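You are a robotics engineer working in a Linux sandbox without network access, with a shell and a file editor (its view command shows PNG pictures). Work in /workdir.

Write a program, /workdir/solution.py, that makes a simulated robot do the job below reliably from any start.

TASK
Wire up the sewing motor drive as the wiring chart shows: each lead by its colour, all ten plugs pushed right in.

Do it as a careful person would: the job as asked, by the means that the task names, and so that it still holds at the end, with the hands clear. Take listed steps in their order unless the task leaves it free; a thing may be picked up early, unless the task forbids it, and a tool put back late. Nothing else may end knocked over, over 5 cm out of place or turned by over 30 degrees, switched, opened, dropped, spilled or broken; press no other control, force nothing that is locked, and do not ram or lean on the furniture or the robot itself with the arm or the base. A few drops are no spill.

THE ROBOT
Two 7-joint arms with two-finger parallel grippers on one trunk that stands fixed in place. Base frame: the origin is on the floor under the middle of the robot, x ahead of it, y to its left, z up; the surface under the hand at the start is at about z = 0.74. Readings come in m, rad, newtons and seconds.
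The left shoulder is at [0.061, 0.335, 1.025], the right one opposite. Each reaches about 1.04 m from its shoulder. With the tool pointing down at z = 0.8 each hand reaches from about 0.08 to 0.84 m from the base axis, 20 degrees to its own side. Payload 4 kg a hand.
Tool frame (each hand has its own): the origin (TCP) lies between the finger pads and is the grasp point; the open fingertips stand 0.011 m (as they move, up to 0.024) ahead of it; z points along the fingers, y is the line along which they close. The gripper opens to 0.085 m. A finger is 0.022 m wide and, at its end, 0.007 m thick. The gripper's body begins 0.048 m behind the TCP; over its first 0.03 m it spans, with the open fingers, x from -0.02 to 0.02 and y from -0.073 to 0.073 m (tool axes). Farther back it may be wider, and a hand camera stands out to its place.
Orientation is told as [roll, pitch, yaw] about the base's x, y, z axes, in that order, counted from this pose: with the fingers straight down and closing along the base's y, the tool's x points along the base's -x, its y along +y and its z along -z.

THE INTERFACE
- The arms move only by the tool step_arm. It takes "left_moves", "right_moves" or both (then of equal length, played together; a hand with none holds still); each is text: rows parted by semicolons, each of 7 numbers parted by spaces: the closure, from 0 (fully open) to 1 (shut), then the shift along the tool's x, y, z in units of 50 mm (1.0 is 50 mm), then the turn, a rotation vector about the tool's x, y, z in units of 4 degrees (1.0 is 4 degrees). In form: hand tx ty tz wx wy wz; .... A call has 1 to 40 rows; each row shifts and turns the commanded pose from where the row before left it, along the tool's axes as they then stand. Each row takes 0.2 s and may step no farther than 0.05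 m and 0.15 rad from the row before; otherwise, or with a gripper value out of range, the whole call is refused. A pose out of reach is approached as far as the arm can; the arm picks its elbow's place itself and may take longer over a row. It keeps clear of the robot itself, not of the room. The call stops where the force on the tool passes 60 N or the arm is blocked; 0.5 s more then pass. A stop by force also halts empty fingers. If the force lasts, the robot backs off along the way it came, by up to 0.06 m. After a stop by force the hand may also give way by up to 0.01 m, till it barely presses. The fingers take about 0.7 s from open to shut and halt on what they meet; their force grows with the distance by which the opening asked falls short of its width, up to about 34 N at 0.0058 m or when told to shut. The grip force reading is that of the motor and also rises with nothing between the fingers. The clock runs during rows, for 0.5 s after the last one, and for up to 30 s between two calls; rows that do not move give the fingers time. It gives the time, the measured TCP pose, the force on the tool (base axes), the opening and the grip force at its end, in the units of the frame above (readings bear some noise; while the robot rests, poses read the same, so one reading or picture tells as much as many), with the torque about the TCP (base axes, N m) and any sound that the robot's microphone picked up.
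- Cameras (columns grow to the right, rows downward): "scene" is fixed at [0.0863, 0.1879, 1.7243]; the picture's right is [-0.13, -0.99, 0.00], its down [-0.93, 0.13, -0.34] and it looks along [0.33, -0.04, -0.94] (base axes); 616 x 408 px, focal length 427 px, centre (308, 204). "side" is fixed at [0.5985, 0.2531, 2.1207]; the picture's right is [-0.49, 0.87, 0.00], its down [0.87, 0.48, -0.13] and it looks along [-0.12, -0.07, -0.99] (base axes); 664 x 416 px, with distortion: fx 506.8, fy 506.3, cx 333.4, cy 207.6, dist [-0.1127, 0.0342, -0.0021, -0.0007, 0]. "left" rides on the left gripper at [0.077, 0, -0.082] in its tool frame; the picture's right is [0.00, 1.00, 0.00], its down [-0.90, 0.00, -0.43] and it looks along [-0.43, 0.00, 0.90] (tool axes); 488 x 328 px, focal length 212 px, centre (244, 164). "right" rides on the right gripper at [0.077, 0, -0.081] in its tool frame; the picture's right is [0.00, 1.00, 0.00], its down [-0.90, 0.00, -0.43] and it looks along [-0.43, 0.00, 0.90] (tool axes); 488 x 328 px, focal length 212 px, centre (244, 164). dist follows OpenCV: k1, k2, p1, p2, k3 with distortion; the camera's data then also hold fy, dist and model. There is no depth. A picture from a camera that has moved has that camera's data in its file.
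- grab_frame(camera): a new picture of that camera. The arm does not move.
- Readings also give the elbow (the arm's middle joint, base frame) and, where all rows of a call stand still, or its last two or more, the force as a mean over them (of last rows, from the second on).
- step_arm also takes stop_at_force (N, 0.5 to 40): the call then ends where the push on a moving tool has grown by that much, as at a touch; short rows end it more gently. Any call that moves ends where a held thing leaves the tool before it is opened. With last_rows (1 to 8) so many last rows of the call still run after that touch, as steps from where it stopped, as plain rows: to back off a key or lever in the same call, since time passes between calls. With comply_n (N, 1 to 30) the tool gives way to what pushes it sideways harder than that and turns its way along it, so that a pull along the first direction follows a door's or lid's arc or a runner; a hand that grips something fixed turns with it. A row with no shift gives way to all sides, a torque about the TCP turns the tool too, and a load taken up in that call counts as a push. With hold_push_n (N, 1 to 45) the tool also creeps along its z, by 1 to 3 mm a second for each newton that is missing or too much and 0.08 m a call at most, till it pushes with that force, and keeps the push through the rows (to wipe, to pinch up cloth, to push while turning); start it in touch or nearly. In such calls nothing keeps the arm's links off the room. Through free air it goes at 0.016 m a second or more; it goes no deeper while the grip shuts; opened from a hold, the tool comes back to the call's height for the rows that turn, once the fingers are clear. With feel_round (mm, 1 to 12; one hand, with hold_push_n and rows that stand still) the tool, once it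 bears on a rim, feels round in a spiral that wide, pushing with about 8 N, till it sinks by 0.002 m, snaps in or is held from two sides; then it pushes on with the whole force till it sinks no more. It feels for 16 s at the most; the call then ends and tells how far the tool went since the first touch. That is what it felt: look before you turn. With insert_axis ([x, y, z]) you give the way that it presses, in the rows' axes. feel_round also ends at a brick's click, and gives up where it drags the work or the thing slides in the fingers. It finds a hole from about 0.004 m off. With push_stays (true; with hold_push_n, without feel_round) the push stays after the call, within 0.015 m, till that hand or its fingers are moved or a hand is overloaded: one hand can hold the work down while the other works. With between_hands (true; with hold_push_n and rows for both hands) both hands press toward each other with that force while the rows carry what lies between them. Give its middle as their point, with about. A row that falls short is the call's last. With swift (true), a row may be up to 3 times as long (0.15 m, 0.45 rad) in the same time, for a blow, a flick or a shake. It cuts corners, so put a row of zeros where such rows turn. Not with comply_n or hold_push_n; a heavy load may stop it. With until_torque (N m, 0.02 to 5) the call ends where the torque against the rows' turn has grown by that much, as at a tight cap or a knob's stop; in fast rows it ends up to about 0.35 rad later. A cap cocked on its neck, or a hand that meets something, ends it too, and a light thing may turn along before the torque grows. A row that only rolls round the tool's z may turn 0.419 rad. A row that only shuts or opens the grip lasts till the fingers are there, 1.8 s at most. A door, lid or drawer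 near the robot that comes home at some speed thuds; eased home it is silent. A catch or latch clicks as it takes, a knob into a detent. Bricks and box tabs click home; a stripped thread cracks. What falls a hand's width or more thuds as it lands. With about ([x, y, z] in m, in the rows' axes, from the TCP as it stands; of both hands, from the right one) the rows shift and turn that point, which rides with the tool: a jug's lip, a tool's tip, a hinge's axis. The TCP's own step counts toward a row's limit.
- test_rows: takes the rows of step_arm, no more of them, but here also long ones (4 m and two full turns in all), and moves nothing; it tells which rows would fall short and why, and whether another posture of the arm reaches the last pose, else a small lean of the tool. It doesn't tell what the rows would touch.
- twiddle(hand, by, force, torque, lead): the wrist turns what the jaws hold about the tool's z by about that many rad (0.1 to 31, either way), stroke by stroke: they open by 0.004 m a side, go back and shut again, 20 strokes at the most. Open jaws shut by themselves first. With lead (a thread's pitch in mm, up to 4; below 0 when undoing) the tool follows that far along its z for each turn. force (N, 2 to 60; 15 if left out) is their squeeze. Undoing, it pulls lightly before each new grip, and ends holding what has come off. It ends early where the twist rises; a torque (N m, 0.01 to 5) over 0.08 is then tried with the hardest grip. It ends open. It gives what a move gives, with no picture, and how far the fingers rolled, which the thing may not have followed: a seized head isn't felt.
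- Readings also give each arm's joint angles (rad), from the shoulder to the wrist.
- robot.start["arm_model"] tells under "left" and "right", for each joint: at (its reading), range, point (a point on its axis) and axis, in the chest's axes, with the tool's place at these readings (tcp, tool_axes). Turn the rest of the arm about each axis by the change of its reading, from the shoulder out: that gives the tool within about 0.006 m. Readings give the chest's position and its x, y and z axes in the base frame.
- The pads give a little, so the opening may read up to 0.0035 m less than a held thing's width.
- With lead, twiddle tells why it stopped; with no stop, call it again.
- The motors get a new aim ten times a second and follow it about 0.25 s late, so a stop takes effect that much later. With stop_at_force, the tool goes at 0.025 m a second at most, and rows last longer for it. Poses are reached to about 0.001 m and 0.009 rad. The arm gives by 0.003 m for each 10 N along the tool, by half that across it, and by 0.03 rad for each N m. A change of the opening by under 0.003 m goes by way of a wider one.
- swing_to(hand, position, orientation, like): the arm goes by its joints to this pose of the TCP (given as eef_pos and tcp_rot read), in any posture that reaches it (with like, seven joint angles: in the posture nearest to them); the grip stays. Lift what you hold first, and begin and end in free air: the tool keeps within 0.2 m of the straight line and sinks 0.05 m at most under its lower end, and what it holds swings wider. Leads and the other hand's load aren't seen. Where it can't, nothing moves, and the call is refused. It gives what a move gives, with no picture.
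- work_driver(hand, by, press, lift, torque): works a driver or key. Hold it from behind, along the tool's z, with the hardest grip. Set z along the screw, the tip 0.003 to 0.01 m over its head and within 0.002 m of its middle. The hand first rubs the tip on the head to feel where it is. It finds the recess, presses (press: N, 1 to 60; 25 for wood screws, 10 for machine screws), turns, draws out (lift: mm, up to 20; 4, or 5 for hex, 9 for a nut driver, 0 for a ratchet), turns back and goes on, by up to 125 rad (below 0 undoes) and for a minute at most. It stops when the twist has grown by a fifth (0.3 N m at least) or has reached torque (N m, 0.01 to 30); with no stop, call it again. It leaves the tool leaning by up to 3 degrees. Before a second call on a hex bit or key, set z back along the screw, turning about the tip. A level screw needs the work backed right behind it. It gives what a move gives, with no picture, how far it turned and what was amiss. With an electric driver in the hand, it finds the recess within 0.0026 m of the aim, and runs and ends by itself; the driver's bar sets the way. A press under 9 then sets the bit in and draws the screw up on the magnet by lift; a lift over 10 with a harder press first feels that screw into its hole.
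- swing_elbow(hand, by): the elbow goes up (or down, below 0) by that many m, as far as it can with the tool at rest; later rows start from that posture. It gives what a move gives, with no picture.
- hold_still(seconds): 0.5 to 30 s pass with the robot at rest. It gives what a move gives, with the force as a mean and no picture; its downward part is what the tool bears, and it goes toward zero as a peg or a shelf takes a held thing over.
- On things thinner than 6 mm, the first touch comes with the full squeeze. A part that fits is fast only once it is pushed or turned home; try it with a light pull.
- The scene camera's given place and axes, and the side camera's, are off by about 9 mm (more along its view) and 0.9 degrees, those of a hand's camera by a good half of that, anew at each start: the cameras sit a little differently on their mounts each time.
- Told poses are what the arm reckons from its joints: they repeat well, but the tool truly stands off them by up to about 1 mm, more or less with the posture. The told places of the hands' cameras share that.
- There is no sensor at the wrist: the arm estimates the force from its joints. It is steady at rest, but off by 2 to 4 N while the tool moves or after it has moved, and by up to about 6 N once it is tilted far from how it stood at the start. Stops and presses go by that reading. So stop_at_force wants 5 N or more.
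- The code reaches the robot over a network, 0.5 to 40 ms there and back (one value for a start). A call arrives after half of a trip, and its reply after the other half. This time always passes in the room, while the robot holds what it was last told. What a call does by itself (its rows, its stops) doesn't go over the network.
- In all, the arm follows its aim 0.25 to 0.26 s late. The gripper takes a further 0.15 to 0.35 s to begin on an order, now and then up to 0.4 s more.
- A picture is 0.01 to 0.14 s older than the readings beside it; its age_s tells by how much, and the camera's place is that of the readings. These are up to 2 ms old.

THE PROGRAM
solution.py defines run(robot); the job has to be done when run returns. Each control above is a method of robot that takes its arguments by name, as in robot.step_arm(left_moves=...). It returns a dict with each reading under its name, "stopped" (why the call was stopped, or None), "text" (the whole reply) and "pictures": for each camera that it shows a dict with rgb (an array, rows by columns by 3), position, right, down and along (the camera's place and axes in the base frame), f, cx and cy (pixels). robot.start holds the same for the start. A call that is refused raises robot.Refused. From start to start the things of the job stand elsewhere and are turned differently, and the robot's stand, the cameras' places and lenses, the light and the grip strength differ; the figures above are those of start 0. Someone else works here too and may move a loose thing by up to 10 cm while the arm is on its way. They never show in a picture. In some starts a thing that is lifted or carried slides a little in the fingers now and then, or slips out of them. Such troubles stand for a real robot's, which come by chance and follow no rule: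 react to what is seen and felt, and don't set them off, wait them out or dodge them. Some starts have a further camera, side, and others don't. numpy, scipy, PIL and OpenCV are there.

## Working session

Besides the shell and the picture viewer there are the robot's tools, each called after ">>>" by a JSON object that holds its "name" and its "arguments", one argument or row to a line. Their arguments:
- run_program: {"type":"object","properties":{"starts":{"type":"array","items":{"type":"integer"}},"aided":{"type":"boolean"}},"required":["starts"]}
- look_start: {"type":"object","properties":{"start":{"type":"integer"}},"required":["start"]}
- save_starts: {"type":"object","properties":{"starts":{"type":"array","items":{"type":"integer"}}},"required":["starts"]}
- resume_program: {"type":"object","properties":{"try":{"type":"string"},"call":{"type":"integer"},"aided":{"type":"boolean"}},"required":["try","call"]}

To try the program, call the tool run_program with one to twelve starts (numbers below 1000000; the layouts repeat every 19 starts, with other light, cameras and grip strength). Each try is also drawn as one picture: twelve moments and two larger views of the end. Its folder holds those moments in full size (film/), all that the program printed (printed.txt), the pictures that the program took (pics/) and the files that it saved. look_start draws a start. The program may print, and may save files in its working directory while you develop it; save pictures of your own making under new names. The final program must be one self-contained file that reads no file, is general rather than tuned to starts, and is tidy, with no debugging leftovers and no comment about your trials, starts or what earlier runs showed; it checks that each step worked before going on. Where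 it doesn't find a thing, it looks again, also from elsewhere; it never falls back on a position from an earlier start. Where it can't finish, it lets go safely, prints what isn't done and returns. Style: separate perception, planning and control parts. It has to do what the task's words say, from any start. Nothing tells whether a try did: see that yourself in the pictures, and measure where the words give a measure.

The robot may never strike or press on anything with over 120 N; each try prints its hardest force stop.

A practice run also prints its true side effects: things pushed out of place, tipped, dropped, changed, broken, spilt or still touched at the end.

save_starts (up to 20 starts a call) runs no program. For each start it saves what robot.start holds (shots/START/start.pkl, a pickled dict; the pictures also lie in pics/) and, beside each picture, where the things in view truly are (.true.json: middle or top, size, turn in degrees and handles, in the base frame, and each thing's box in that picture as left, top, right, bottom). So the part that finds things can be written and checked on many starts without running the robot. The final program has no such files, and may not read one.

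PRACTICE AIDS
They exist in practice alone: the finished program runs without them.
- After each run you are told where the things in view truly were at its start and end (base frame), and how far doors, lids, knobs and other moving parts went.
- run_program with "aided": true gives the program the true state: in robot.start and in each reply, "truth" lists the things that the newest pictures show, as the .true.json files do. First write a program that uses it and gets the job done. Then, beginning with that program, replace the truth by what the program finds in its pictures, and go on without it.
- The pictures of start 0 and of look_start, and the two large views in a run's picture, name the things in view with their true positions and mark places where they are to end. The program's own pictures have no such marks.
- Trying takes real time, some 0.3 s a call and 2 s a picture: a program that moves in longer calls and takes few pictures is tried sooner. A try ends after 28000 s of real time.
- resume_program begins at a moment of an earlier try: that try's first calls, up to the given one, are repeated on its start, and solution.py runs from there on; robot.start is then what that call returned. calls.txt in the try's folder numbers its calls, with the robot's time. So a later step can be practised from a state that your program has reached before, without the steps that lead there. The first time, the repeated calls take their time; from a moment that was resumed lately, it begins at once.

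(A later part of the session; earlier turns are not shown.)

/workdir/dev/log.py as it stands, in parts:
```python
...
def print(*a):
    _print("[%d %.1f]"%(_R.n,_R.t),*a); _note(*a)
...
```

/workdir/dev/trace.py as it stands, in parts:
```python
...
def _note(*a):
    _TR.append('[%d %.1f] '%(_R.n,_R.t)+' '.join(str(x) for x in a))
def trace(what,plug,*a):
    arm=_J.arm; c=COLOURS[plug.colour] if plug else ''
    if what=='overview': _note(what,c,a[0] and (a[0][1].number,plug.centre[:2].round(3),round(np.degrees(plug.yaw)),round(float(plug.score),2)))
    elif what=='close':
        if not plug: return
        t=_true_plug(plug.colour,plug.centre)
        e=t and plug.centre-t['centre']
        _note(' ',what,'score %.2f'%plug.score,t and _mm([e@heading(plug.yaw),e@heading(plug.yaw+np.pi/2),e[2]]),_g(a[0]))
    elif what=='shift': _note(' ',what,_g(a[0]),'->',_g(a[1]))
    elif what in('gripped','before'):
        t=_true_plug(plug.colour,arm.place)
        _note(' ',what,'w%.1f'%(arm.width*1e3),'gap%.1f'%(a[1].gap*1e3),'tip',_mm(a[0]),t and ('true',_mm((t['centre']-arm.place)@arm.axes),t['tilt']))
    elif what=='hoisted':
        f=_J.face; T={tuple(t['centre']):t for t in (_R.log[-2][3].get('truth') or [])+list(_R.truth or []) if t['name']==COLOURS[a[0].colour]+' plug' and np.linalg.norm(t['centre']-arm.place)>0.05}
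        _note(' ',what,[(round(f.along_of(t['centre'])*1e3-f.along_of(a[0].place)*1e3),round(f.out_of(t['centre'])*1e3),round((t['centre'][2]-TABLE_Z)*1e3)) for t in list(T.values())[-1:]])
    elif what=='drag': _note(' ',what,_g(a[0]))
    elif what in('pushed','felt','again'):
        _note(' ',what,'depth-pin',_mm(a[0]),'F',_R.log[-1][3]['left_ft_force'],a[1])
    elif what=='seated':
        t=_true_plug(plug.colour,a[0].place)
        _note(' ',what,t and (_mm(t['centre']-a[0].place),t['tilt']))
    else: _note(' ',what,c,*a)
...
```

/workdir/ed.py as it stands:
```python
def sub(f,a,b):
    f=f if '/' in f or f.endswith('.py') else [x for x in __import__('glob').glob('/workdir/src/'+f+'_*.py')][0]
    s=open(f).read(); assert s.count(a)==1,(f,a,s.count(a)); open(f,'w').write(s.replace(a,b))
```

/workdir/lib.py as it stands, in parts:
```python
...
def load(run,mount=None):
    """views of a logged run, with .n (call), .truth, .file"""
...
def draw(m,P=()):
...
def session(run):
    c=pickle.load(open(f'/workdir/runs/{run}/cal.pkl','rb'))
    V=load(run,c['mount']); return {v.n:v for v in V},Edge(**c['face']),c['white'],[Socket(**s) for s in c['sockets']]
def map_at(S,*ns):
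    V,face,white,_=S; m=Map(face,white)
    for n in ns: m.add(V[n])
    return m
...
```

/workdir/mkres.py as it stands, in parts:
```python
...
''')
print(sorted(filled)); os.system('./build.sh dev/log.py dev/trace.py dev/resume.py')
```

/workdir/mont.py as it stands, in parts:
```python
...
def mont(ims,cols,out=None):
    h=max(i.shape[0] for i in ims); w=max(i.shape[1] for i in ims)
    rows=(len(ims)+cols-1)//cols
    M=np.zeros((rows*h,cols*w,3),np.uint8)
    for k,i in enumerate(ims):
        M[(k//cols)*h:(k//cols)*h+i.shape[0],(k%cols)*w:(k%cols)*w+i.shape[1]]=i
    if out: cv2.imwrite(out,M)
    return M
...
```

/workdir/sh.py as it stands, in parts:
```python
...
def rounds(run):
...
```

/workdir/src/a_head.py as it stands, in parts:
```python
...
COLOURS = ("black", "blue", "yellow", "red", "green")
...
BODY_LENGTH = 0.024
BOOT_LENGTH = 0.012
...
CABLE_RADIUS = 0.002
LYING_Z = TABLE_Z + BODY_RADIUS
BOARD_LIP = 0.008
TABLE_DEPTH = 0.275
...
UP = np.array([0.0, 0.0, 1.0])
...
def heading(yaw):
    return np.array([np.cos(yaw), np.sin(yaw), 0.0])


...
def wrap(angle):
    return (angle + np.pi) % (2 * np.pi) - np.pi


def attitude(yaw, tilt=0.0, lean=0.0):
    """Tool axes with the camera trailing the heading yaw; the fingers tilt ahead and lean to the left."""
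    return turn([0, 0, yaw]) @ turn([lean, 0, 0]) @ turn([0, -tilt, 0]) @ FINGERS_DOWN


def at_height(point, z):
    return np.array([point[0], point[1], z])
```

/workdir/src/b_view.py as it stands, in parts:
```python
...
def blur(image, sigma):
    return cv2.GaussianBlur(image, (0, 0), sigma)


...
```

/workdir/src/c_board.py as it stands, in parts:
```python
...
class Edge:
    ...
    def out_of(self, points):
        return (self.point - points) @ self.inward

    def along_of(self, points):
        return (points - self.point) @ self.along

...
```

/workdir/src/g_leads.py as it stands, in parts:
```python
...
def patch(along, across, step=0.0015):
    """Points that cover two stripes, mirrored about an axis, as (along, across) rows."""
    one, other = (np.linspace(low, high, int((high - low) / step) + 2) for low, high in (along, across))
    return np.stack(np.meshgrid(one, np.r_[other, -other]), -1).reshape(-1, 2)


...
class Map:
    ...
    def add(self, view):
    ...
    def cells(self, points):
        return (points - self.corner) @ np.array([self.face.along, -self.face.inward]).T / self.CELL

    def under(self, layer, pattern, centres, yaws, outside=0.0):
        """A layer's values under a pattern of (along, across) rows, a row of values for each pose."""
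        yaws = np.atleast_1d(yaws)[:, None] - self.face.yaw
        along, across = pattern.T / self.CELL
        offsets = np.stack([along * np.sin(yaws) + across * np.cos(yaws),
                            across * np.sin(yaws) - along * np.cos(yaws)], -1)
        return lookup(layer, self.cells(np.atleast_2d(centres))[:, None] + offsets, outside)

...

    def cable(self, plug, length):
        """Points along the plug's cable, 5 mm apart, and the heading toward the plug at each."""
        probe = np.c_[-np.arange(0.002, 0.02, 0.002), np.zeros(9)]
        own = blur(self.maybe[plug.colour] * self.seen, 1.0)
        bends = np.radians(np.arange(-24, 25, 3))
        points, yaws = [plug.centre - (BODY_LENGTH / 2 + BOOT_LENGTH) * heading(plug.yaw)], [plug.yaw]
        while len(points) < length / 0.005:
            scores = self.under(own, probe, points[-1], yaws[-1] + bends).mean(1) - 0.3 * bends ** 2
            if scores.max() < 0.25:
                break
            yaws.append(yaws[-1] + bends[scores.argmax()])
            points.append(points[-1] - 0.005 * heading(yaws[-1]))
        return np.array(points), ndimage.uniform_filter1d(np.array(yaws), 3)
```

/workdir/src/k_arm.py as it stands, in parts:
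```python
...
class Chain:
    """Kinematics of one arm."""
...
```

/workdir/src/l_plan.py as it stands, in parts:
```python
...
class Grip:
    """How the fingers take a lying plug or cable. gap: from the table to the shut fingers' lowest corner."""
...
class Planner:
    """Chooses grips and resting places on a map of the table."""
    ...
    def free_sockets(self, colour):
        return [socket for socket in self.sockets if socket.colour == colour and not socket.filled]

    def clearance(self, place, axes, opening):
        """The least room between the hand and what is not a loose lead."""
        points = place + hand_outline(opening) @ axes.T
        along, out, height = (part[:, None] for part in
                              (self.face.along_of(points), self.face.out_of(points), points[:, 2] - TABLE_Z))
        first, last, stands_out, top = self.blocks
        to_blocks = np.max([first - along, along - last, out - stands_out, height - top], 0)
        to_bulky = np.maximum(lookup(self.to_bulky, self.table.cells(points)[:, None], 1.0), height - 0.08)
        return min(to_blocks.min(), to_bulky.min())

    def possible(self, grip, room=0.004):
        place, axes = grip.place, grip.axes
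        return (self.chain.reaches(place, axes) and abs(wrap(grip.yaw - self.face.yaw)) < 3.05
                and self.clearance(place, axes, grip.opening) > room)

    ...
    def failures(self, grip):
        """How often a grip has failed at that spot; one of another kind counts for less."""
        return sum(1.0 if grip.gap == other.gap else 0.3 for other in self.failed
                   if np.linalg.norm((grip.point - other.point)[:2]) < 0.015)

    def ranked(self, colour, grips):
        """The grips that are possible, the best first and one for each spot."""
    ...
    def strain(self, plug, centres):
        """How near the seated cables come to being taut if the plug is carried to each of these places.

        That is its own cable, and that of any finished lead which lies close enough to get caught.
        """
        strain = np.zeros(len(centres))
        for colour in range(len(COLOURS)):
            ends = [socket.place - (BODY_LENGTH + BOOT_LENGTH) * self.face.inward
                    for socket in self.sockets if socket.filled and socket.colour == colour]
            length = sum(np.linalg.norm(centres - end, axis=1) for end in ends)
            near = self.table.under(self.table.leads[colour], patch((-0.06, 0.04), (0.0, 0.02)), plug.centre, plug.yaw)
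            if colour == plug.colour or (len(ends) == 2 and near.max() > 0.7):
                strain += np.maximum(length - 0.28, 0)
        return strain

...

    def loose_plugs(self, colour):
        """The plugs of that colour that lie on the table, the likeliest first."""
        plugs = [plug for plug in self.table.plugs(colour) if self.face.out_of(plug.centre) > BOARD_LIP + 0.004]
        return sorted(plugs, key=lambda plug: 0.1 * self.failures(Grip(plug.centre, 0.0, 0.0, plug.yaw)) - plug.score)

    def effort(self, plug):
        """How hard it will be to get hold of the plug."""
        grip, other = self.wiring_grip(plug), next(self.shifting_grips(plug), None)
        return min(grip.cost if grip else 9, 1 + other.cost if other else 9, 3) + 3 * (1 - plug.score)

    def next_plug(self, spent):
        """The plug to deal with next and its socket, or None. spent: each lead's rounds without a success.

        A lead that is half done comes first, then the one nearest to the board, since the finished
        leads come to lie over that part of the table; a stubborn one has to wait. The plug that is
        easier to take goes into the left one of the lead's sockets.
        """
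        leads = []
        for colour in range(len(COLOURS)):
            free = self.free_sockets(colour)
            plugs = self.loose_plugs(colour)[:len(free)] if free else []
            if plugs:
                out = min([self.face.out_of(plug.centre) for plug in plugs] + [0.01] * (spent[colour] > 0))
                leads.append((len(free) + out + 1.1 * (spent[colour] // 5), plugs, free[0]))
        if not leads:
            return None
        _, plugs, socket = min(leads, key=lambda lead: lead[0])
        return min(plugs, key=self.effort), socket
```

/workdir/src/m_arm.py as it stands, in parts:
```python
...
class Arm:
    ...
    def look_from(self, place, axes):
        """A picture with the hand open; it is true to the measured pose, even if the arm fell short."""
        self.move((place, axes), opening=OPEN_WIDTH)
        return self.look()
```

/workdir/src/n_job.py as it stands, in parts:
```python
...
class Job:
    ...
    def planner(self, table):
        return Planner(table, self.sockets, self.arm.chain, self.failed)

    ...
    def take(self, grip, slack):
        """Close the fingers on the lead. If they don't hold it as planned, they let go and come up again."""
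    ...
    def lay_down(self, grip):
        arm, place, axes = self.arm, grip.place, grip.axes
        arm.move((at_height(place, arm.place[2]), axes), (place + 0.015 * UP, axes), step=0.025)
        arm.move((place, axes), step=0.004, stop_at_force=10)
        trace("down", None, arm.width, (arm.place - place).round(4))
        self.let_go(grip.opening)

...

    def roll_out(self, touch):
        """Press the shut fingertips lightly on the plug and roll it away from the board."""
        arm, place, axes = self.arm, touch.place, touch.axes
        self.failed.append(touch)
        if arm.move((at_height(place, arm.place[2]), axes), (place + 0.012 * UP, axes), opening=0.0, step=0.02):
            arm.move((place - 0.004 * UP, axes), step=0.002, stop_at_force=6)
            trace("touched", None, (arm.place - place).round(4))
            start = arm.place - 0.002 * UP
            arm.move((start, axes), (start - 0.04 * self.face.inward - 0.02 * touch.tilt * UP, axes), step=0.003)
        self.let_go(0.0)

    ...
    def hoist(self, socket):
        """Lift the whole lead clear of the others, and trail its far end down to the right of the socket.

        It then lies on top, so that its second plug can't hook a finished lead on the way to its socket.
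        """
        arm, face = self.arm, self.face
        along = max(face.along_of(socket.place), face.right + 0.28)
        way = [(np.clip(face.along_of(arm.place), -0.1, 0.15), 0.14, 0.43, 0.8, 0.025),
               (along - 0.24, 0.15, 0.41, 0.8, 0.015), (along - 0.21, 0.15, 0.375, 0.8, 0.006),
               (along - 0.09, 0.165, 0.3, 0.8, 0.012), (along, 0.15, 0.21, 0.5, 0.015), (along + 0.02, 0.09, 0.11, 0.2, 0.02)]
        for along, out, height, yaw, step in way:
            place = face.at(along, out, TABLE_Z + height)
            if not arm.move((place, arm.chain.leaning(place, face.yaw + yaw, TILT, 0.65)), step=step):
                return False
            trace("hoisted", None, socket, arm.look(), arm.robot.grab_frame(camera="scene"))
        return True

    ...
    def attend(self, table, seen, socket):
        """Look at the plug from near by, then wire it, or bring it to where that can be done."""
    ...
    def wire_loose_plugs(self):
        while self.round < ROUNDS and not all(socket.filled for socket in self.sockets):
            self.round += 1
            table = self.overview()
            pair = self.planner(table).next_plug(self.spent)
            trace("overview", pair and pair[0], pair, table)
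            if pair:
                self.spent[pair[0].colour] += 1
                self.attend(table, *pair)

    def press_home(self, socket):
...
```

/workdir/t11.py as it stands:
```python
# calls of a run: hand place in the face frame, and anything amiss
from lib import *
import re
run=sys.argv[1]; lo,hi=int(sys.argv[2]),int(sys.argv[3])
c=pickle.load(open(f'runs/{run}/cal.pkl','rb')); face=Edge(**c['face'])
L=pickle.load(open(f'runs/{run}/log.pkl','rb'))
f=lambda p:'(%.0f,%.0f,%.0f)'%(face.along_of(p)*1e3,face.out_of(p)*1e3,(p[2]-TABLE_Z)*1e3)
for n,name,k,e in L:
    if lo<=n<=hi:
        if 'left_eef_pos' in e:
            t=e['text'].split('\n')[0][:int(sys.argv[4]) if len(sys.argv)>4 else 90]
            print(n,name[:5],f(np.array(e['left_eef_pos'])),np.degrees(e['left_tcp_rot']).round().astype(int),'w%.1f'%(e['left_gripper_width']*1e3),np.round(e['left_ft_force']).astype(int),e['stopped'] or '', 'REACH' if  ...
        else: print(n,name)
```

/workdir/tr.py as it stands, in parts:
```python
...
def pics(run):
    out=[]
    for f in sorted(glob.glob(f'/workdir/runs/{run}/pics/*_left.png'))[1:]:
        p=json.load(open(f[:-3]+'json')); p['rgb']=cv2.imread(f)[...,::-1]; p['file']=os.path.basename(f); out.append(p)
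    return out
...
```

>>> {"name": "run_program", "arguments": {
  "starts": [4,11,5,12],
  "aided": true
}}

```text
start 4: the program ran to its end; ended at 499 s after 370 calls; force stops 0; side effects: none; picture: runs/016_start4/film.png
truly, at the start (base frame, m): black lead middle [0.558, -0.04, 0.742]; black plug middle [0.565, 0.147, 0.746], turned -178.0 degrees; black plug middle [0.548, -0.226, 0.746], turned -176.0 degrees; yellow lead middle [0.489, -0.081, 0.745]; yellow plug middle [0.62, 0.031, 0.747], turned 103.0 degrees; yellow plug middle [0.441, -0.251, 0.747], turned 1.0 degrees; blue lead middle [0.606, 0.02, 0.742]; blue plug middle [0.603, 0.207, 0.746], turned -174.0 degrees; blue plug middle [0.609, -0.167, 0.746], turned -172.0 degrees; red lead middle [0.551, 0.133, 0.743]; red plug middle [0.59, 0.312, 0.746], turned -23.0 degrees; red plug middle [0.592, -0.037, 0.747], turned -156.0 degrees; green lead middle [0.53, 0.048, 0.744]; green plug middle [0.51, 0.234, 0.746], turned 11.0 degrees; green plug middle [0.505, -0.137, 0.746], turned 165.0 degrees; brown darning wool middle [0.432, -0.4, 0.761], turned -90.0 degrees
truly, at the end (base frame, m): black lead middle [0.549, 0.22, 0.761]; black plug middle [0.642, 0.293, 0.782], turned -98.0 degrees; black plug middle [0.642, 0.14, 0.782], turned 101.0 degrees; yellow lead middle [0.554, 0.008, 0.759]; yellow plug middle [0.642, -0.087, 0.782], turned 94.0 degrees; yellow plug middle [0.642, 0.1, 0.782], turned 92.0 degrees; blue lead middle [0.549, 0.138, 0.761]; blue plug middle [0.642, 0.213, 0.782], turned 93.0 degrees; blue plug middle [0.642, 0.06, 0.782], turned 94.0 degrees; red lead middle [0.553, -0.069, 0.759]; red plug middle [0.642, 0.02, 0.781],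 turned 116.0 degrees; red plug middle [0.642, -0.159, 0.782], turned -85.0 degrees; green lead middle [0.554, -0.113, 0.761]; green plug middle [0.644, -0.02, 0.782], turned 93.0 degrees; green plug middle [0.644, -0.207, 0.782], turned -84.0 degrees; red button tube middle [0.432, -0.55, 0.762], turned -90.0 degrees
[370 499.2] filled 10

start 11: the program ran to its end; ended at 496 s after 368 calls; force stops 0; side effects: none; picture: runs/016_start11/film.png
truly, at the start (base frame, m): black lead middle [0.454, -0.016, 0.747]; black plug middle [0.486, 0.166, 0.746], turned -16.0 degrees; black plug middle [0.463, -0.201, 0.746], turned -172.0 degrees; yellow lead middle [0.318, -0.017, 0.744]; yellow plug middle [0.276, 0.164, 0.746], turned 15.0 degrees; yellow plug middle [0.368, -0.197, 0.746], turned -164.0 degrees; blue lead middle [0.452, 0.083, 0.746]; blue plug middle [0.443, 0.269, 0.746], turned 178.0 degrees; blue plug middle [0.485, -0.1, 0.746], turned 16.0 degrees; red lead middle [0.31, 0.075, 0.742]; red plug middle [0.305, 0.261, 0.746], turned -174.0 degrees; red plug middle [0.314, -0.112, 0.746], turned -170.0 degrees; green lead middle [0.395, 0.122, 0.742]; green plug middle [0.398, 0.312, 0.746], turned -176.0 degrees; green plug middle [0.393, -0.066, 0.746], turned -174.0 degrees; case lid middle [0.5, -0.405, 0.776], turned -180.0 degrees
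truly, at the end (base frame, m): black lead middle [0.401, 0.215, 0.763]; black plug middle [0.492, 0.14, 0.782], turned 84.0 degrees; black plug middle [0.492, 0.293, 0.782], turned -92.0 degrees; yellow lead middle [0.404, 0.01, 0.76]; yellow plug middle [0.492, -0.087, 0.782], turned -93.0 degrees; yellow plug middle [0.492, 0.1, 0.782], turned -72.0 degrees; blue lead middle [0.401, 0.131, 0.764]; blue plug middle [0.492, 0.213, 0.782], turned -80.0 degrees; blue plug middle [0.492, 0.06, 0.782], turned -91.0 degrees; red lead middle [0.402, -0.066, 0.761]; red plug middle [0.492, 0.02, 0.782], turned 116.0 degrees; red plug middle [0.492, -0.159, 0.782], turned 87.0 degrees; green lead middle [0.404, -0.112, 0.759]; green plug middle [0.494, -0.207, 0.782], turned -94.0 degrees; green plug middle [0.494, -0.02, 0.782], turned -68.0 degrees; red button tube middle [0.282, -0.55, 0.762], turned -90.0 degrees
[368 496.4] filled 10

start 5: the program ran to its end; ended at 498 s after 358 calls; force stops 0; side effects: none; picture: runs/016_start5/film.png
truly, at the start (base frame, m): black lead middle [0.422, 0.042, 0.742]; black plug middle [0.407, 0.227, 0.746], turned -170.0 degrees; black plug middle [0.441, -0.142, 0.746], turned -167.0 degrees; yellow lead middle [0.379, -0.031, 0.742]; yellow plug middle [0.394, 0.155, 0.746], turned -178.0 degrees; yellow plug middle [0.364, -0.217, 0.746], turned -176.0 degrees; blue lead middle [0.443, 0.122, 0.742]; blue plug middle [0.421, 0.307, 0.746], turned -173.0 degrees; blue plug middle [0.465, -0.062, 0.746], turned -173.0 degrees; red lead middle [0.282, 0.091, 0.742]; red plug middle [0.298, 0.277, 0.746], turned -180.0 degrees; red plug middle [0.266, -0.095, 0.746], turned -179.0 degrees; green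 lead middle [0.361, 0.178, 0.742]; green plug middle [0.36, 0.366, 0.746], turned -173.0 degrees; green plug middle [0.341, -0.01, 0.746], turned 170.0 degrees; case lid middle [0.5, -0.355, 0.776], turned -180.0 degrees
truly, at the end (base frame, m): black lead middle [0.399, 0.269, 0.761]; black plug middle [0.492, 0.19, 0.782], turned -88.0 degrees; black plug middle [0.492, 0.343, 0.782], turned -79.0 degrees; yellow lead middle [0.404, 0.056, 0.759]; yellow plug middle [0.492, -0.037, 0.782], turned -92.0 degrees; yellow plug middle [0.492, 0.15, 0.782], turned 98.0 degrees; blue lead middle [0.4, 0.188, 0.758]; blue plug middle [0.492, 0.263, 0.782], turned 100.0 degrees; blue plug middle [0.492, 0.11, 0.782], turned 63.0 degrees; red lead middle [0.402, -0.018, 0.76]; red plug middle [0.492, -0.109, 0.782], turned -90.0 degrees; red plug middle [0.492, 0.07, 0.782], turned 82.0 degrees; green lead middle [0.404, -0.062, 0.76]; green plug middle [0.494, -0.157, 0.782], turned -79.0 degrees; green plug middle [0.494, 0.03, 0.782], turned 78.0 degrees; red button tube middle [0.282, -0.5, 0.762], turned -90.0 degrees
[358 497.8] filled 10

start 12: the program ran to its end; ended at 610 s after 461 calls; force stops 0; side effects: none; picture: runs/016_start12/film.png
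truly, at the start (base frame, m): black lead middle [0.452, 0.07, 0.744]; black plug middle [0.463, 0.255, 0.746], turned -177.0 degrees; black plug middle [0.402, -0.107, 0.747], turned -10.0 degrees; yellow lead middle [0.462, -0.098, 0.743]; yellow plug middle [0.408, 0.081, 0.747], turned -173.0 degrees; yellow plug middle [0.506, -0.279, 0.746], turned 3.0 degrees; blue lead middle [0.501, 0.048, 0.742]; blue plug middle [0.506, 0.234, 0.746], turned -177.0 degrees; blue plug middle [0.495, -0.139, 0.746], turned -175.0 degrees; red lead middle [0.361, 0.195, 0.742]; red plug middle [0.374, 0.381, 0.746], turned -179.0 degrees; red plug middle [0.348, 0.009, 0.746], turned -178.0 degrees; green lead middle [0.407, -0.014, 0.742]; green plug middle [0.434, 0.173, 0.746], turned 176.0 degrees; green plug middle [0.381, -0.201, 0.746], turned 179.0 degrees
truly, at the end (base frame, m): black lead middle [0.511, 0.155, 0.785]; black plug middle [0.541, 0.291, 0.782], turned -83.0 degrees; black plug middle [0.542, 0.139, 0.782], turned -96.0 degrees; yellow lead middle [0.454, 0.006, 0.758]; yellow plug middle [0.542, 0.1, 0.782], turned 94.0 degrees; yellow plug middle [0.542, -0.087, 0.782], turned 89.0 degrees; blue lead middle [0.361, 0.08, 0.754]; blue plug middle [0.231, 0.102, 0.654], turned 124.0 degrees; blue plug middle [0.541, 0.061, 0.782], turned -94.0 degrees; red lead middle [0.452, -0.068, 0.761]; red plug middle [0.542, -0.159, 0.782], turned -102.0 degrees; red plug middle [0.542, 0.02, 0.782], turned -81.0 degrees; green lead middle [0.454, -0.111, 0.76]; green plug middle [0.544, -0.207, 0.782], turned -90.0 degrees; green plug middle [0.544, -0.02, 0.782], turned -84.0 degrees; red button tube middle [0.332, -0.55, 0.762], turned -90.0 degrees
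[461 610.2] filled 9
```

```bash
cd /workdir; python3 sh.py 016_start4 016_start11 016_start5 016_start12 -h; python3 t10.py '016*'
```

```text
016_start4
  22 yellow 4 [0.438 -0.255] -91 0.97 |z-0.5 c0.00[-131 99 84][-353 237 72][-268 210 23][-245 222 11][-281 209 11][-261 210 7] | [-6.2 -0.1 20.2] 92 |pushed -2.1 SNAP
  58 yellow 8 [0.44 -0.161] -94 0.98 |z-0.5 c0.00 | [-4.1 -0.2 19.3] 90 |pushed -0.5 SNAP
  76 blue 2 [0.599 0.204] 82 0.99 |z-0.5 c- |plug l-14 c0.24 0.052,0.152,83>0.112,0.232,83
  91 blue 2 [0.538 0.283] 83 0.97 |z-0.5 c0.00[-125 154 84][-313 130 57][-288 160 23][-246 199 11][-245 195 7][-243 191 7] | [-5.8 -0.2 19.4] 92 |pushed -1.1 SNAP
  127 blue 5 [0.461 -0.032] -69 0.97 |z-0.5 c0.00 | [-4.3 -0.3 19.3] 90 |pushed -0.7 SNAP
  145 red 6 [0.586 0.312] 71 0.96 |z-0.5 c0.00[66 155 86][-278 178 58][-280 164 23][-232 194 11][-256 173 7][-263 192 7] | [-4.3 0.1 18.9] 93 |pushed -0.9 SNAP
  181 red 9 [0.465 -0.242] -88 0.95 |z-0.5 c0.00 | [-4.4 0. 18.7] 91 |pushed -0.3 SNAP
  199 black 1 [0.561 0.148] 86 0.96 |z-0.5 c0.00[-190 234 81][-333 213 61][-241 201 23][-225 222 13][-220 214 7][-220 214 7] | [-4.7 -0.4 19.6] 90 |pushed -1.1 SNAP
  235 black 3 [0.438 0.072] -71 0.9 |z-0.5 c0.61 |S [-6.8 0.2 22.4] 90 |pushed -2.1 SNAP
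  253 green 7 [0.444 0.305] 67 0.97 |z-0.5 c0.00[141 147 76][-279 180 62][-251 186 25][-226 208 9][-225 207 7][-224 202 7] | [-6.7 -0.4 20.2] 90 |pushed -12.9  |felt -0.7 SNAP
  291 green 10 [0.451 -0.245] -71 0.97 |z-0.5 c0.00 | [-7.8 -0.3 19.4] 93 |pushed -0.9 SNAP
016_start11
  22 black 1 [0.461 -0.203] -80 0.95 |z0.5 c- |plug l14 c0.32 0.044,-0.243,-81>0.094,-0.253,-104
  37 black 1 [0.405 -0.215] -103 0.95 |z0.5 c0.00[-361 159 83][-251 194 63][-252 207 27][-209 229 11][-248 214 7][-248 215 7] | [-4.7 -0.4 20.1] 90 |pushed -0.1 SNAP
  73 black 3 [0.287 0.047] -86 0.88 |z-0.5 c0.56 |S [-5.5 0.5 20.9] 92 |pushed -0.0 SNAP
  91 blue 2 [0.438 0.265] 85 0.97 |z-0.5 c0.07[-69 220 85][-272 171 58][-252 198 26][-235 220 11][-259 205 7][-259 203 7] | [-2.4 -0.2 20.2] 91 |pushed 1.1 SNAP
  127 blue 5 [0.298 -0.048] -93 0.82 |z-0.5 c0.41 |S [-4.6 0.3 22.6] 90 |pushed 0.8 SNAP
  145 green 7 [0.39 -0.066] -87 0.96 |z-0.5 c0.00[-137 203 83][-286 182 55][-230 188 24][-206 201 9][-262 172 9][-271 193 9] | [-4. 0.2 19.8] 90 |pushed 1.7 SNAP
  181 green 10 [0.291 -0.294] -96 0.93 |z-0.5 c0.00 | [-5.9 0.5 19.7] 89 |pushed -0.4 SNAP
  199 yellow 4 [0.366 -0.198] -73 0.94 |z-0.5 c0.00[-263 226 91][-247 174 57][-231 170 22][-242 212 11][-288 183 11][-278 185 7] | [-3.7 0.4 19.3] 91 |pushed -0.1 SNAP
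  235 yellow 8 [0.314 -0.175] -83 0.96 |z-0.5 c0.00 | [-3.2 0.5 20.2] 90 |pushed -0.2 SNAP
  253 red 6 [0.303 0.262] 92 0.95 |z-0.5 c0.00[41 176 92][-306 158 57][-313 195 26][-246 175 11][-287 147 11][-296 141 7] | [-3.5 -0.5 19.3] 92 |pushed -0.5 SNAP
  289 red 9 [0.365 -0.277] -81 0.91 |z-0.5 c0.16 | [-3.7 -0.2 19.5] 92 |pushed -1.3 SNAP
016_start5
  25 blue 2 [0.421 0.31] 92 0.98 |z0.5 c0.00[-120 230 80][-371 158 68][-239 159 22][-232 171 14][-225 172 8][-224 171 9] | [-2.4 0.4 19.5] 90 |pushed -0.5 SNAP
  61 blue 5 [0.337 0.038] -54 0.98 |z-1.5 c0.49 |S [-2.6 0.9 19.9] 92 |pushed 1.1 SNAP
  79 black 1 [0.441 -0.143] -80 0.98 |z-0.5 c0.07[-472 227 83][-233 184 54][-294 224 25][-235 233 11][-294 228 11][-294 228 11] | [-1.9 0.3 19.6] 93 |pushed 1.2 SNAP
  115 black 3 [0.278 0.062] -106 0.91 |z-0.5 c0.85 |S [-4.2 0.6 21.] 88 |pushed 1.0 SNAP
  133 yellow 4 [0.363 -0.218] -92 0.99 |z-0.5 c0.00[-177 137 82][-216 138 62][-312 232 33][-215 193 11][-280 124 11][-295 168 7] | [-3.1 0.2 19.7] 90 |pushed -0.0 SNAP
  169 yellow 8 [0.34 -0.142] -90 0.99 |z-0.5 c0.02 | [-0.5 0.6 19.6] 90 |pushed 0.9 SNAP
  187 green 7 [0.341 -0.008] -100 0.98 |z-0.5 c0.01[-64 165 70][-227 164 54][-266 209 25][-232 199 9][-228 199 7][-228 196 7] | [-4.6 0.9 20.2] 90 |pushed -0.4 SNAP
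  223 green 10 [0.314 -0.198] -76 0.97 |z-0.5 c0.00 | [-5.3 1. 20.6] 91 |pushed -13.5  |felt -1.3 SNAP
  243 red 6 [0.266 -0.096] -95 0.98 |z-0.5 c0.10[-168 202 74][-287 210 57][-206 183 22][-285 195 11][-260 197 7][-260 197 7] | [-1. 0.5 19.2] 92 |pushed 0.9 SNAP
  279 red 9 [0.303 -0.193] -90 0.97 |z-0.5 c0.00 | [-2.8 0.2 20.3] 90 |pushed -1.7 SNAP
016_start12
  22 yellow 4 [0.407 0.081] 112 0.93 |z-0.5 c- |cable l0 c0.68 0.124,-0.017,-65>0.164,-0.007,-87
  37 yellow 4 [0.391 0.098] 86 0.99 |z-0.5 c0.10[-96 197 79][-336 150 61][-302 187 24][-251 204 11][-266 192 7][-266 190 7] | [-3.2 -0.1 19.6] 94 |pushed -0.2 SNAP
  73 yellow 8 [0.367 -0.166] -80 0.98 |z-0.5 c0.59 |S [-5.8 0. 22.9] 92 |pushed -0.8 SNAP
  91 blue 2 [0.494 -0.141] -90 0.99 |z0.5 c0.13[-257 120 77][-240 145 53][-287 199 23][-268 206 11][-291 199 11][-275 268 11] | [-3.6 -0.6 21.1] 90 |pushed -0.4 SNAP
  127 black 1 [0.484 0.26] 69 0.97 |z-0.5 c0.07[-182 190 84][-238 164 58][-243 215 23][-218 227 11][-214 226 7][-213 223 7] | [-4.5 -0.5 20.9] 91 |pushed -0.7 SNAP
  163 black 3 [0.334 0.079] -76 0.97 |z-0.5 c0.61 |S [-4.3 0.1 21.9] 91 |pushed 0.5 SNAP
  181 green 7 [0.378 -0.202] -93 0.97 |z-0.5 c0.00[-55 164 70][-297 194 61][-287 217 28][-235 206 9][-233 205 7][-232 201 7] | [-5.1 0.4 19.] 92 |pushed -0.7 SNAP
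  217 green 10 [0.355 -0.252] -75 0.98 |z-0.5 c0.00 | [-4.3 -0.5 20.] 91 |pushed 0.2 SNAP
  235 red 6 [0.347 0.004] -92 0.97 |z-0.5 c0.00[-40 194 74][-366 215 72][-275 200 23][-247 188 11][-287 165 11][-262 169 7] | [-2.4 -0.3 19.3] 90 |pushed 0.8 SNAP
  271 red 9 [0.389 -0.244] -77 0.95 |z-0.5 c0.11 | [-1.9 -0.2 19.6] 90 |pushed 0.8 SNAP
  289 blue 5 [0.542 0.211] 2 0.5 |z-35.5 c- |cable l0 c0.56 0.045,0.160,10>0.125,0.160,10
  304 blue 5 [0.457 0.207] -12 0.96 |z-0.5 c0.06 | [-2. -0.4 20.2] 90 |pushed 0.9 SNAP
  pressed 1 0.0129 [-0.1 -0.2 0.1] [1.4 -0.3 0.1] False
  pressed 2 0.0 [0.7 0.3 0.7] [0. 0. 0.] False
  pressed 3 0.0129 [0.7 -0.3 0.2] [1.4 0. 0.3] False
  382 None
  386 None
  390 None
  394 None
  398 None
  402 None
016_start12 socket 2 al 163 out by 36 calls 295-296 overview blue 5 [0.542 0.211 (160,45,24) (159,45,75)
016_start12 socket 1 al 243 out by 4 calls 312-313 overview blue 5 [0.457 0.207 (160,106,105) (10,36,61)
```

```bash
cd /workdir && cat mont.py | head -20; grep -n hoisted runs/016_start12/trace.txt | sed -n 7,12p; ls runs/016_start12/pics | sed -n 28,52p | tr '\n' ' '; python3 t11.py 016_start12 100 127 | grep -v grab
```

```text
import sys,cv2,numpy as np
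def mont(ims,cols,out=None):
    h=max(i.shape[0] for i in ims); w=max(i.shape[1] for i in ims)
    rows=(len(ims)+cols-1)//cols
    M=np.zeros((rows*h,cols*w,3),np.uint8)
    for k,i in enumerate(ims):
        M[(k//cols)*h:(k//cols)*h+i.shape[0],(k%cols)*w:(k%cols)*w+i.shape[1]]=i
    if out: cv2.imwrite(out,M)
    return M
if __name__=='__main__':
    out=sys.argv[1]; cols=int(sys.argv[2]); sc=float(sys.argv[3])
    ims=[]
    for f in sys.argv[4:]:
        i=cv2.imread(f); i=cv2.resize(i,None,fx=sc,fy=sc,interpolation=cv2.INTER_CUBIC)
        cv2.putText(i,f[-28:],(3,12),0,0.4,(0,255,255),1)
        ims.append(i)
    mont(ims,cols,out)
22:[102 139.2]   hoisted [(-257, 120, 77)]
23:[105 140.3]   hoisted [(-240, 145, 53)]
24:[108 142.5]   hoisted [(-287, 199, 23)]
25:[111 145.4]   hoisted [(-268, 206, 11)]
26:[114 147.7]   hoisted [(-291, 199, 11)]
27:[117 149.4]   hoisted [(-275, 268, 11)]
027_left.png 029_left.json 029_left.png 043_left.json 043_left.png 046_left.json 046_left.png 048_left.json 048_left.png 058_left.json 058_left.png 059_scene.json 059_scene.png 061_left.json 061_left.png 062_scene.json 062_scene.png 064_left.json 064_left.png 065_scene.json 065_scene.png 067_left.json 067_left.png 068_scene.json 068_scene.png 100 step_ (-101,140,430) [-12  -8  47] w12.9 [-2 -2  0]  
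103 step_ (-77,150,410) [-7 -8 47] w12.9 [-2 -2  0]  
106 step_ (-47,150,375) [ 0 -8 46] w12.9 [ 0 -1 -1]  
109 step_ (74,166,300) [ 0 -8 46] w12.9 [ 0 -1  0]  
112 step_ (163,150,209) [ 0 -8 28] w12.9 [-2 -2  2]  
115 step_ (184,90,110) [ 0 -8 12] w12.9 [ 1 -1  2]  
118 step_ (163,37,62) [ 0 -8  0] w12.9 [0 0 1]  
119 step_ (164,32,62) [ 0 -8 -1] w12.9 [ 0 -1  1]  
121 step_ (163,19,63) [ 0 -8  0] w12.9 [-2  0  1] stopped in row 12 (left hand): the force on the tool changed by as much as was asked; the commanded pose now lies on the row's line, as far along as the tool got 
122 step_ (163,18,62) [ 0 -8  0] w24.8 [-1  0  1]  
123 step_ (163,23,141) [ 0 -8  0] w24.8 [0 0 0]  
124 step_ (143,118,245) [0 0 0] w84.7 [-1  0  0]  
126 step_ (-147,118,245) [0 0 0] w84.7 [-1 -1  0]  
```

```bash
cd /workdir && P=runs/016_start12/pics; python3 mont.py view/a.png 3 0.85 $P/113_left.png $P/116_left.png $P/120_left.png $P/125_left.png $P/127_left.png $P/114_scene.png
```

```text
[ WARN:0@0.007] global loadsave.cpp:275 findDecoder imread_('runs/016_start12/pics/113_left.png'): can't open/read file: check file path/integrity
Traceback (most recent call last):
  File "/workdir/mont.py", line 14, in <module>
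    i=cv2.imread(f); i=cv2.resize(i,None,fx=sc,fy=sc,interpolation=cv2.INTER_CUBIC)
                       ~~~~~~~~~~^^^^^^^^^^^^^^^^^^^^^^^^^^^^^^^^^^^^^^^^^^^^^^^^^^
cv2.error: OpenCV(4.12.0) /io/opencv/modules/imgproc/src/resize.cpp:4208: error: (-215:Assertion failed) !ssize.empty() in function 'resize'
```

View /workdir/view/a.png

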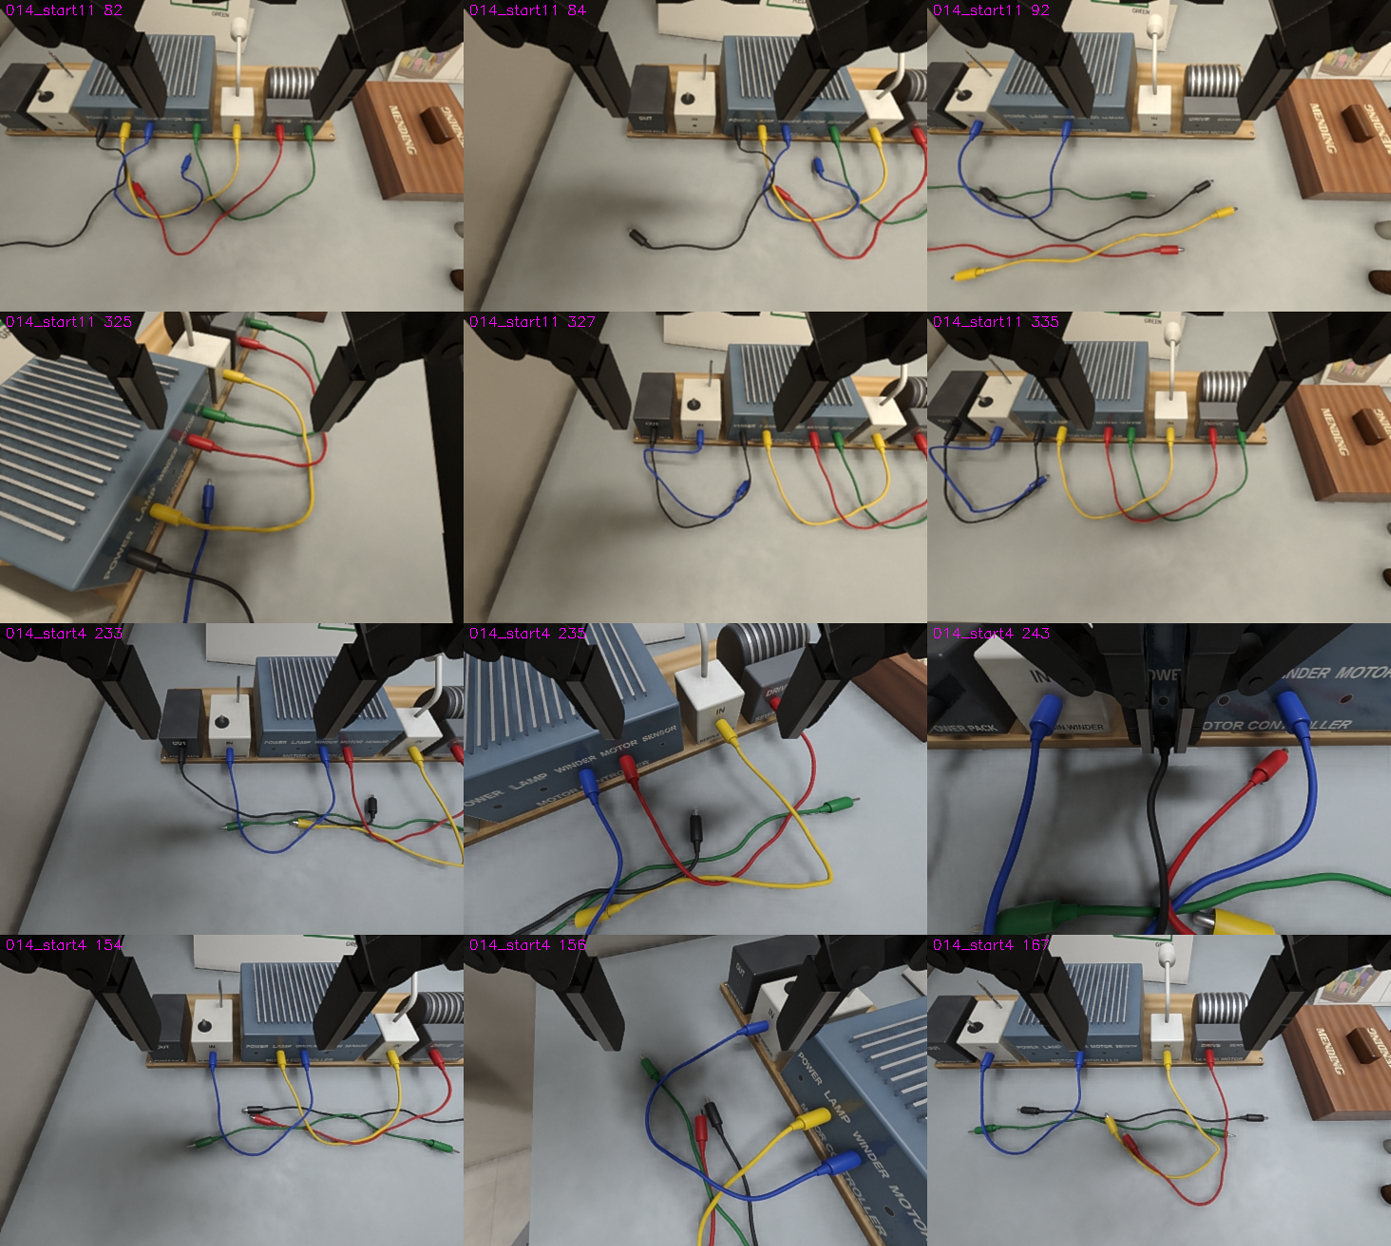

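```bash
cd /workdir && cat > pics.py <<'E'
# pics.py RUN COLS SCALE call call ...: montage of the pictures of these calls
import sys,glob,pickle,cv2
from mont import mont
run=sys.argv[1]; L=pickle.load(open(f'runs/{run}/log.pkl','rb'))
F=[f for f in sorted(glob.glob(f'runs/{run}/pics/*.png')) if '/000_' not in f]
G=dict(zip([n for n,name,k,e in L if name=='grab_frame'],F)); ims=[]
for n in map(int,sys.argv[4:]):
    n=min(G,key=lambda m:abs(m-n)); i=cv2.resize(cv2.resize(cv2.imread(G[n]),(488,328)),None,fx=float(sys.argv[3]),fy=float(sys.argv[3]),interpolation=cv2.INTER_AREA)
    cv2.putText(i,str(n),(3,12),0,0.45,(255,0,255),1); ims.append(i)
mont(ims,int(sys.argv[2]),'view/a.png')
E
python3 pics.py 016_start12 3 0.85 113 116 120 125 127 117
```

```text
(no output)
```

View /workdir/view/a.png

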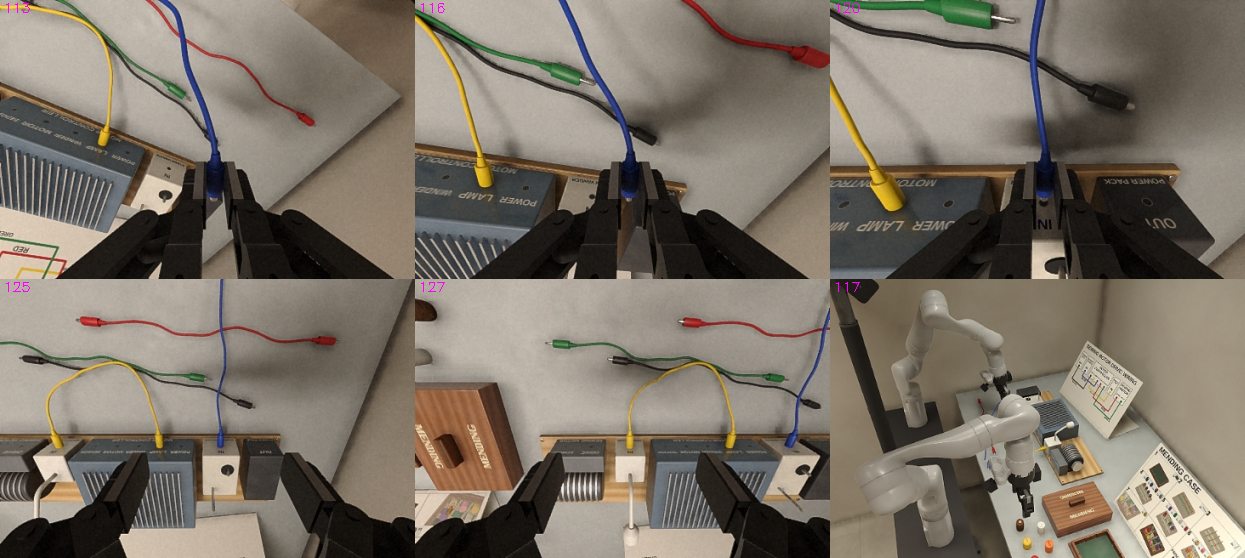

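```bash
cd /workdir && python3 - <<'E'
from ed import sub
sub('g','''    def cable(self, plug, length):''','''    def strands(self, colour):
        """Points on the cable of that colour, wherever it lies in the open, and its heading at each."""
        own, yaws = blur(self.leads[colour], 1.0), np.radians(np.arange(0, 180, 6))
        middle = blur(own, 1.5)
        points = self.points[(middle > 0.5) & (middle == ndimage.maximum_filter(middle, 5))]
        strands = []
        for point in points:
            scores = (self.under(own, patch((-0.015, 0.015), (0.0, 0.0005)), point, yaws).mean(1)
                      - self.under(own, patch((-0.015, 0.015), (0.005, 0.008)), point, yaws).mean(1))
            if scores.max() > 0.6:
                strands.append((point, yaws[scores.argmax()]))
        return strands

    def cable(self, plug, length):''')
s=open('src/l_plan.py').read()
a=s.index('    def loose_plugs(self'); b=s.index('    def effort(self'); c=s.index('    def next_plug(self')
s=s[:a]+'''    def retrieval(self, socket):
        """For a lead whose plug is out of sight: a grip on its cable, and the same grip at its new place, or None.

        The cable is laid from the lead's other socket toward this one, which draws the plug onto the table.
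        """
        face = self.face
        other = next(each for each in self.sockets if each.colour == socket.colour and each is not socket)
        anchor, side = at_height(self.anchor(other), LYING_Z), np.sign(other.number - socket.number)
        grips = [Grip(point, CABLE_RADIUS, 0.015, yaw + back, 0.0, lean, -0.0005,
                      cost=8 * abs(np.linalg.norm(point - anchor) - 0.2) + 2 * abs(lean))
                 for point, yaw in self.table.strands(socket.colour) if face.out_of(point) > 0.1
                 for back, lean in product((0.0, np.pi), (0.0, 0.14, -0.14))]
        for grip in self.ranked(socket.colour, grips):
            away = grip.point - anchor
            point = anchor + 0.75 * min(np.linalg.norm(away), 0.22) * heading(face.yaw + side * 2.3)
            yaw = face.yaw + side * 1.9 + np.pi * (away @ heading(grip.yaw) < 0)
            resting = replace(grip, point=point, yaw=wrap(yaw), gap=0.003)
            if abs(wrap(resting.yaw - grip.yaw)) < 2.0 and self.possible(resting):
                return grip, resting
        return None

    def loose_plugs(self, colour):
        """The plugs of that colour that lie on the table, the likeliest first."""
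        face = self.face
        seated = [face.along_of(socket.place) for socket in self.sockets if socket.filled and socket.colour == colour]
        plugs = [plug for plug in self.table.plugs(colour) if face.out_of(plug.centre) > max(
            [BOARD_LIP + 0.004] + [0.05 for along in seated if abs(face.along_of(plug.centre) - along) < 0.035])]
        return sorted(plugs, key=lambda plug: 0.1 * self.failures(Grip(plug.centre, 0.0, 0.0, plug.yaw)) - plug.score)

'''+s[b:c]+'''    def next_plug(self, spent):
        """The plug to deal with next (None if it is out of sight) and its socket. spent: each lead's vain rounds.

        A lead that is half done comes first, then the one nearest to the board, since the finished
        leads come to lie over that part of the table; a stubborn one has to wait. The plug that is
        easier to take goes into the left one of the lead's sockets.
        """
        leads = []
        for colour in range(len(COLOURS)):
            free = self.free_sockets(colour)
            if free:
                plugs = self.loose_plugs(colour)[:len(free)]
                out = min([self.face.out_of(plug.centre) for plug in plugs] + [0.01 if spent[colour] else TABLE_DEPTH])
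                leads.append((len(free) + out + 1.1 * (spent[colour] // 5), plugs, free[0]))
        _, plugs, socket = min(leads, key=lambda lead: lead[0])
        return min(plugs, key=self.effort, default=None), socket
'''
open('src/l_plan.py','w').write(s)
sub('l','''    def clearance(self''','''    def anchor(self, socket):
        """Where the cable leaves a plug that sits in the socket."""
        return socket.place - (BODY_LENGTH + BOOT_LENGTH) * self.face.inward

    def clearance(self''')
sub('l','''            ends = [socket.place - (BODY_LENGTH + BOOT_LENGTH) * self.face.inward
                    for socket in self.sockets if socket.filled and socket.colour == colour]''','''            ends = [self.anchor(socket) for socket in self.sockets if socket.filled and socket.colour == colour]''')
sub('n','''    def roll_out(self''','''    def retrieve(self, table, socket):
        """Bring a plug that is out of sight, or that hangs over the table's edge, onto the table by its cable."""
        arm, move = self.arm, self.planner(table).retrieval(socket)
        if move:
            table.add(arm.look_from(at_height(move[0].point, 0.9), attitude(move[0].yaw)))
            move = self.planner(table).retrieval(socket)
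        trace("shift", None, *(move or (None, None)))
        if move and self.take(move[0], 0.003):
            grip, resting = move
            arm.move((arm.place + 0.04 * UP, grip.axes), (resting.place + 0.12 * UP, resting.axes), step=0.012)
            self.lay_down(resting)

    def roll_out(self''')
sub('n','''            pair = self.planner(table).next_plug(self.spent)
            trace("overview", pair and pair[0], pair, table)
            if pair:
                self.spent[pair[0].colour] += 1
                self.attend(table, *pair)
''','''            plug, socket = self.planner(table).next_plug(self.spent)
            trace("overview", plug, socket, table)
            self.spent[socket.colour] += 1
            if plug:
                self.attend(table, plug, socket)
            else:
                self.retrieve(table, socket)
''')
sub('dev/trace.py',"if what=='overview': _note(what,c,a[0] and (a[0][1].number,plug.centre[:2].round(3),round(np.degrees(plug.yaw)),round(float(plug.score),2)))",
"if what=='overview': _note(what,COLOURS[a[0].colour],(a[0].number,np.array([_J.face.along_of(plug.centre),_J.face.out_of(plug.centre)]).round(3),round(np.degrees(plug.yaw)),round(float(plug.score),2)) if plug else (a[0].number,'unseen'))")
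E
cat > t12.py <<'E'
from lib import *
import time
S=session('016_start12'); V,face,white,so=S
m=map_at(S,125,127)
for s in so: s.filled=s.number in (4,8,2)
st=pickle.load(open('shots/12/start.pkl','rb'))
P=Planner(m,so,Chain(st,'left'),[])
print(P.next_plug(Counter()))
t=time.time(); r=P.retrieval(so[4]); print(r,time.time()-t)
im=draw(m)[:,::-1].copy()
for c in range(5):
  for p,y in m.strands(c):
    a,b=m.cells(np.array([p-0.004*heading(y),p+0.004*heading(y)])); cv2.line(im,tuple(map(int,a)),tuple(map(int,b)),(255,0,255),1)
for g in r:
    a,b=m.cells(np.array([g.point,g.point+0.03*heading(g.yaw)])); cv2.arrowedLine(im,tuple(map(int,a)),tuple(map(int,b)),(0,200,200),2)
cv2.imwrite('view/a.png',cv2.resize(im[:,::-1,::-1],None,fx=1.3,fy=1.3))
E
python3 t12.py
```

```text
Traceback (most recent call last):
  File "/workdir/t12.py", line 3, in <module>
    S=session('016_start12'); V,face,white,so=S
  File "/workdir/lib.py", line 54, in session
    V=load(run,c['mount']); return {v.n:v for v in V},Edge(**c['face']),c['white'],[Socket(**s) for s in c['sockets']]
  File "/workdir/lib.py", line 17, in load
    p=dict(e['pictures']['left']); f=files[len(out)]; p['rgb']=cv2.imread(f)[...,::-1]
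           ~~~~~~~~~~~~~^^^^^^^^
KeyError: 'left'
```

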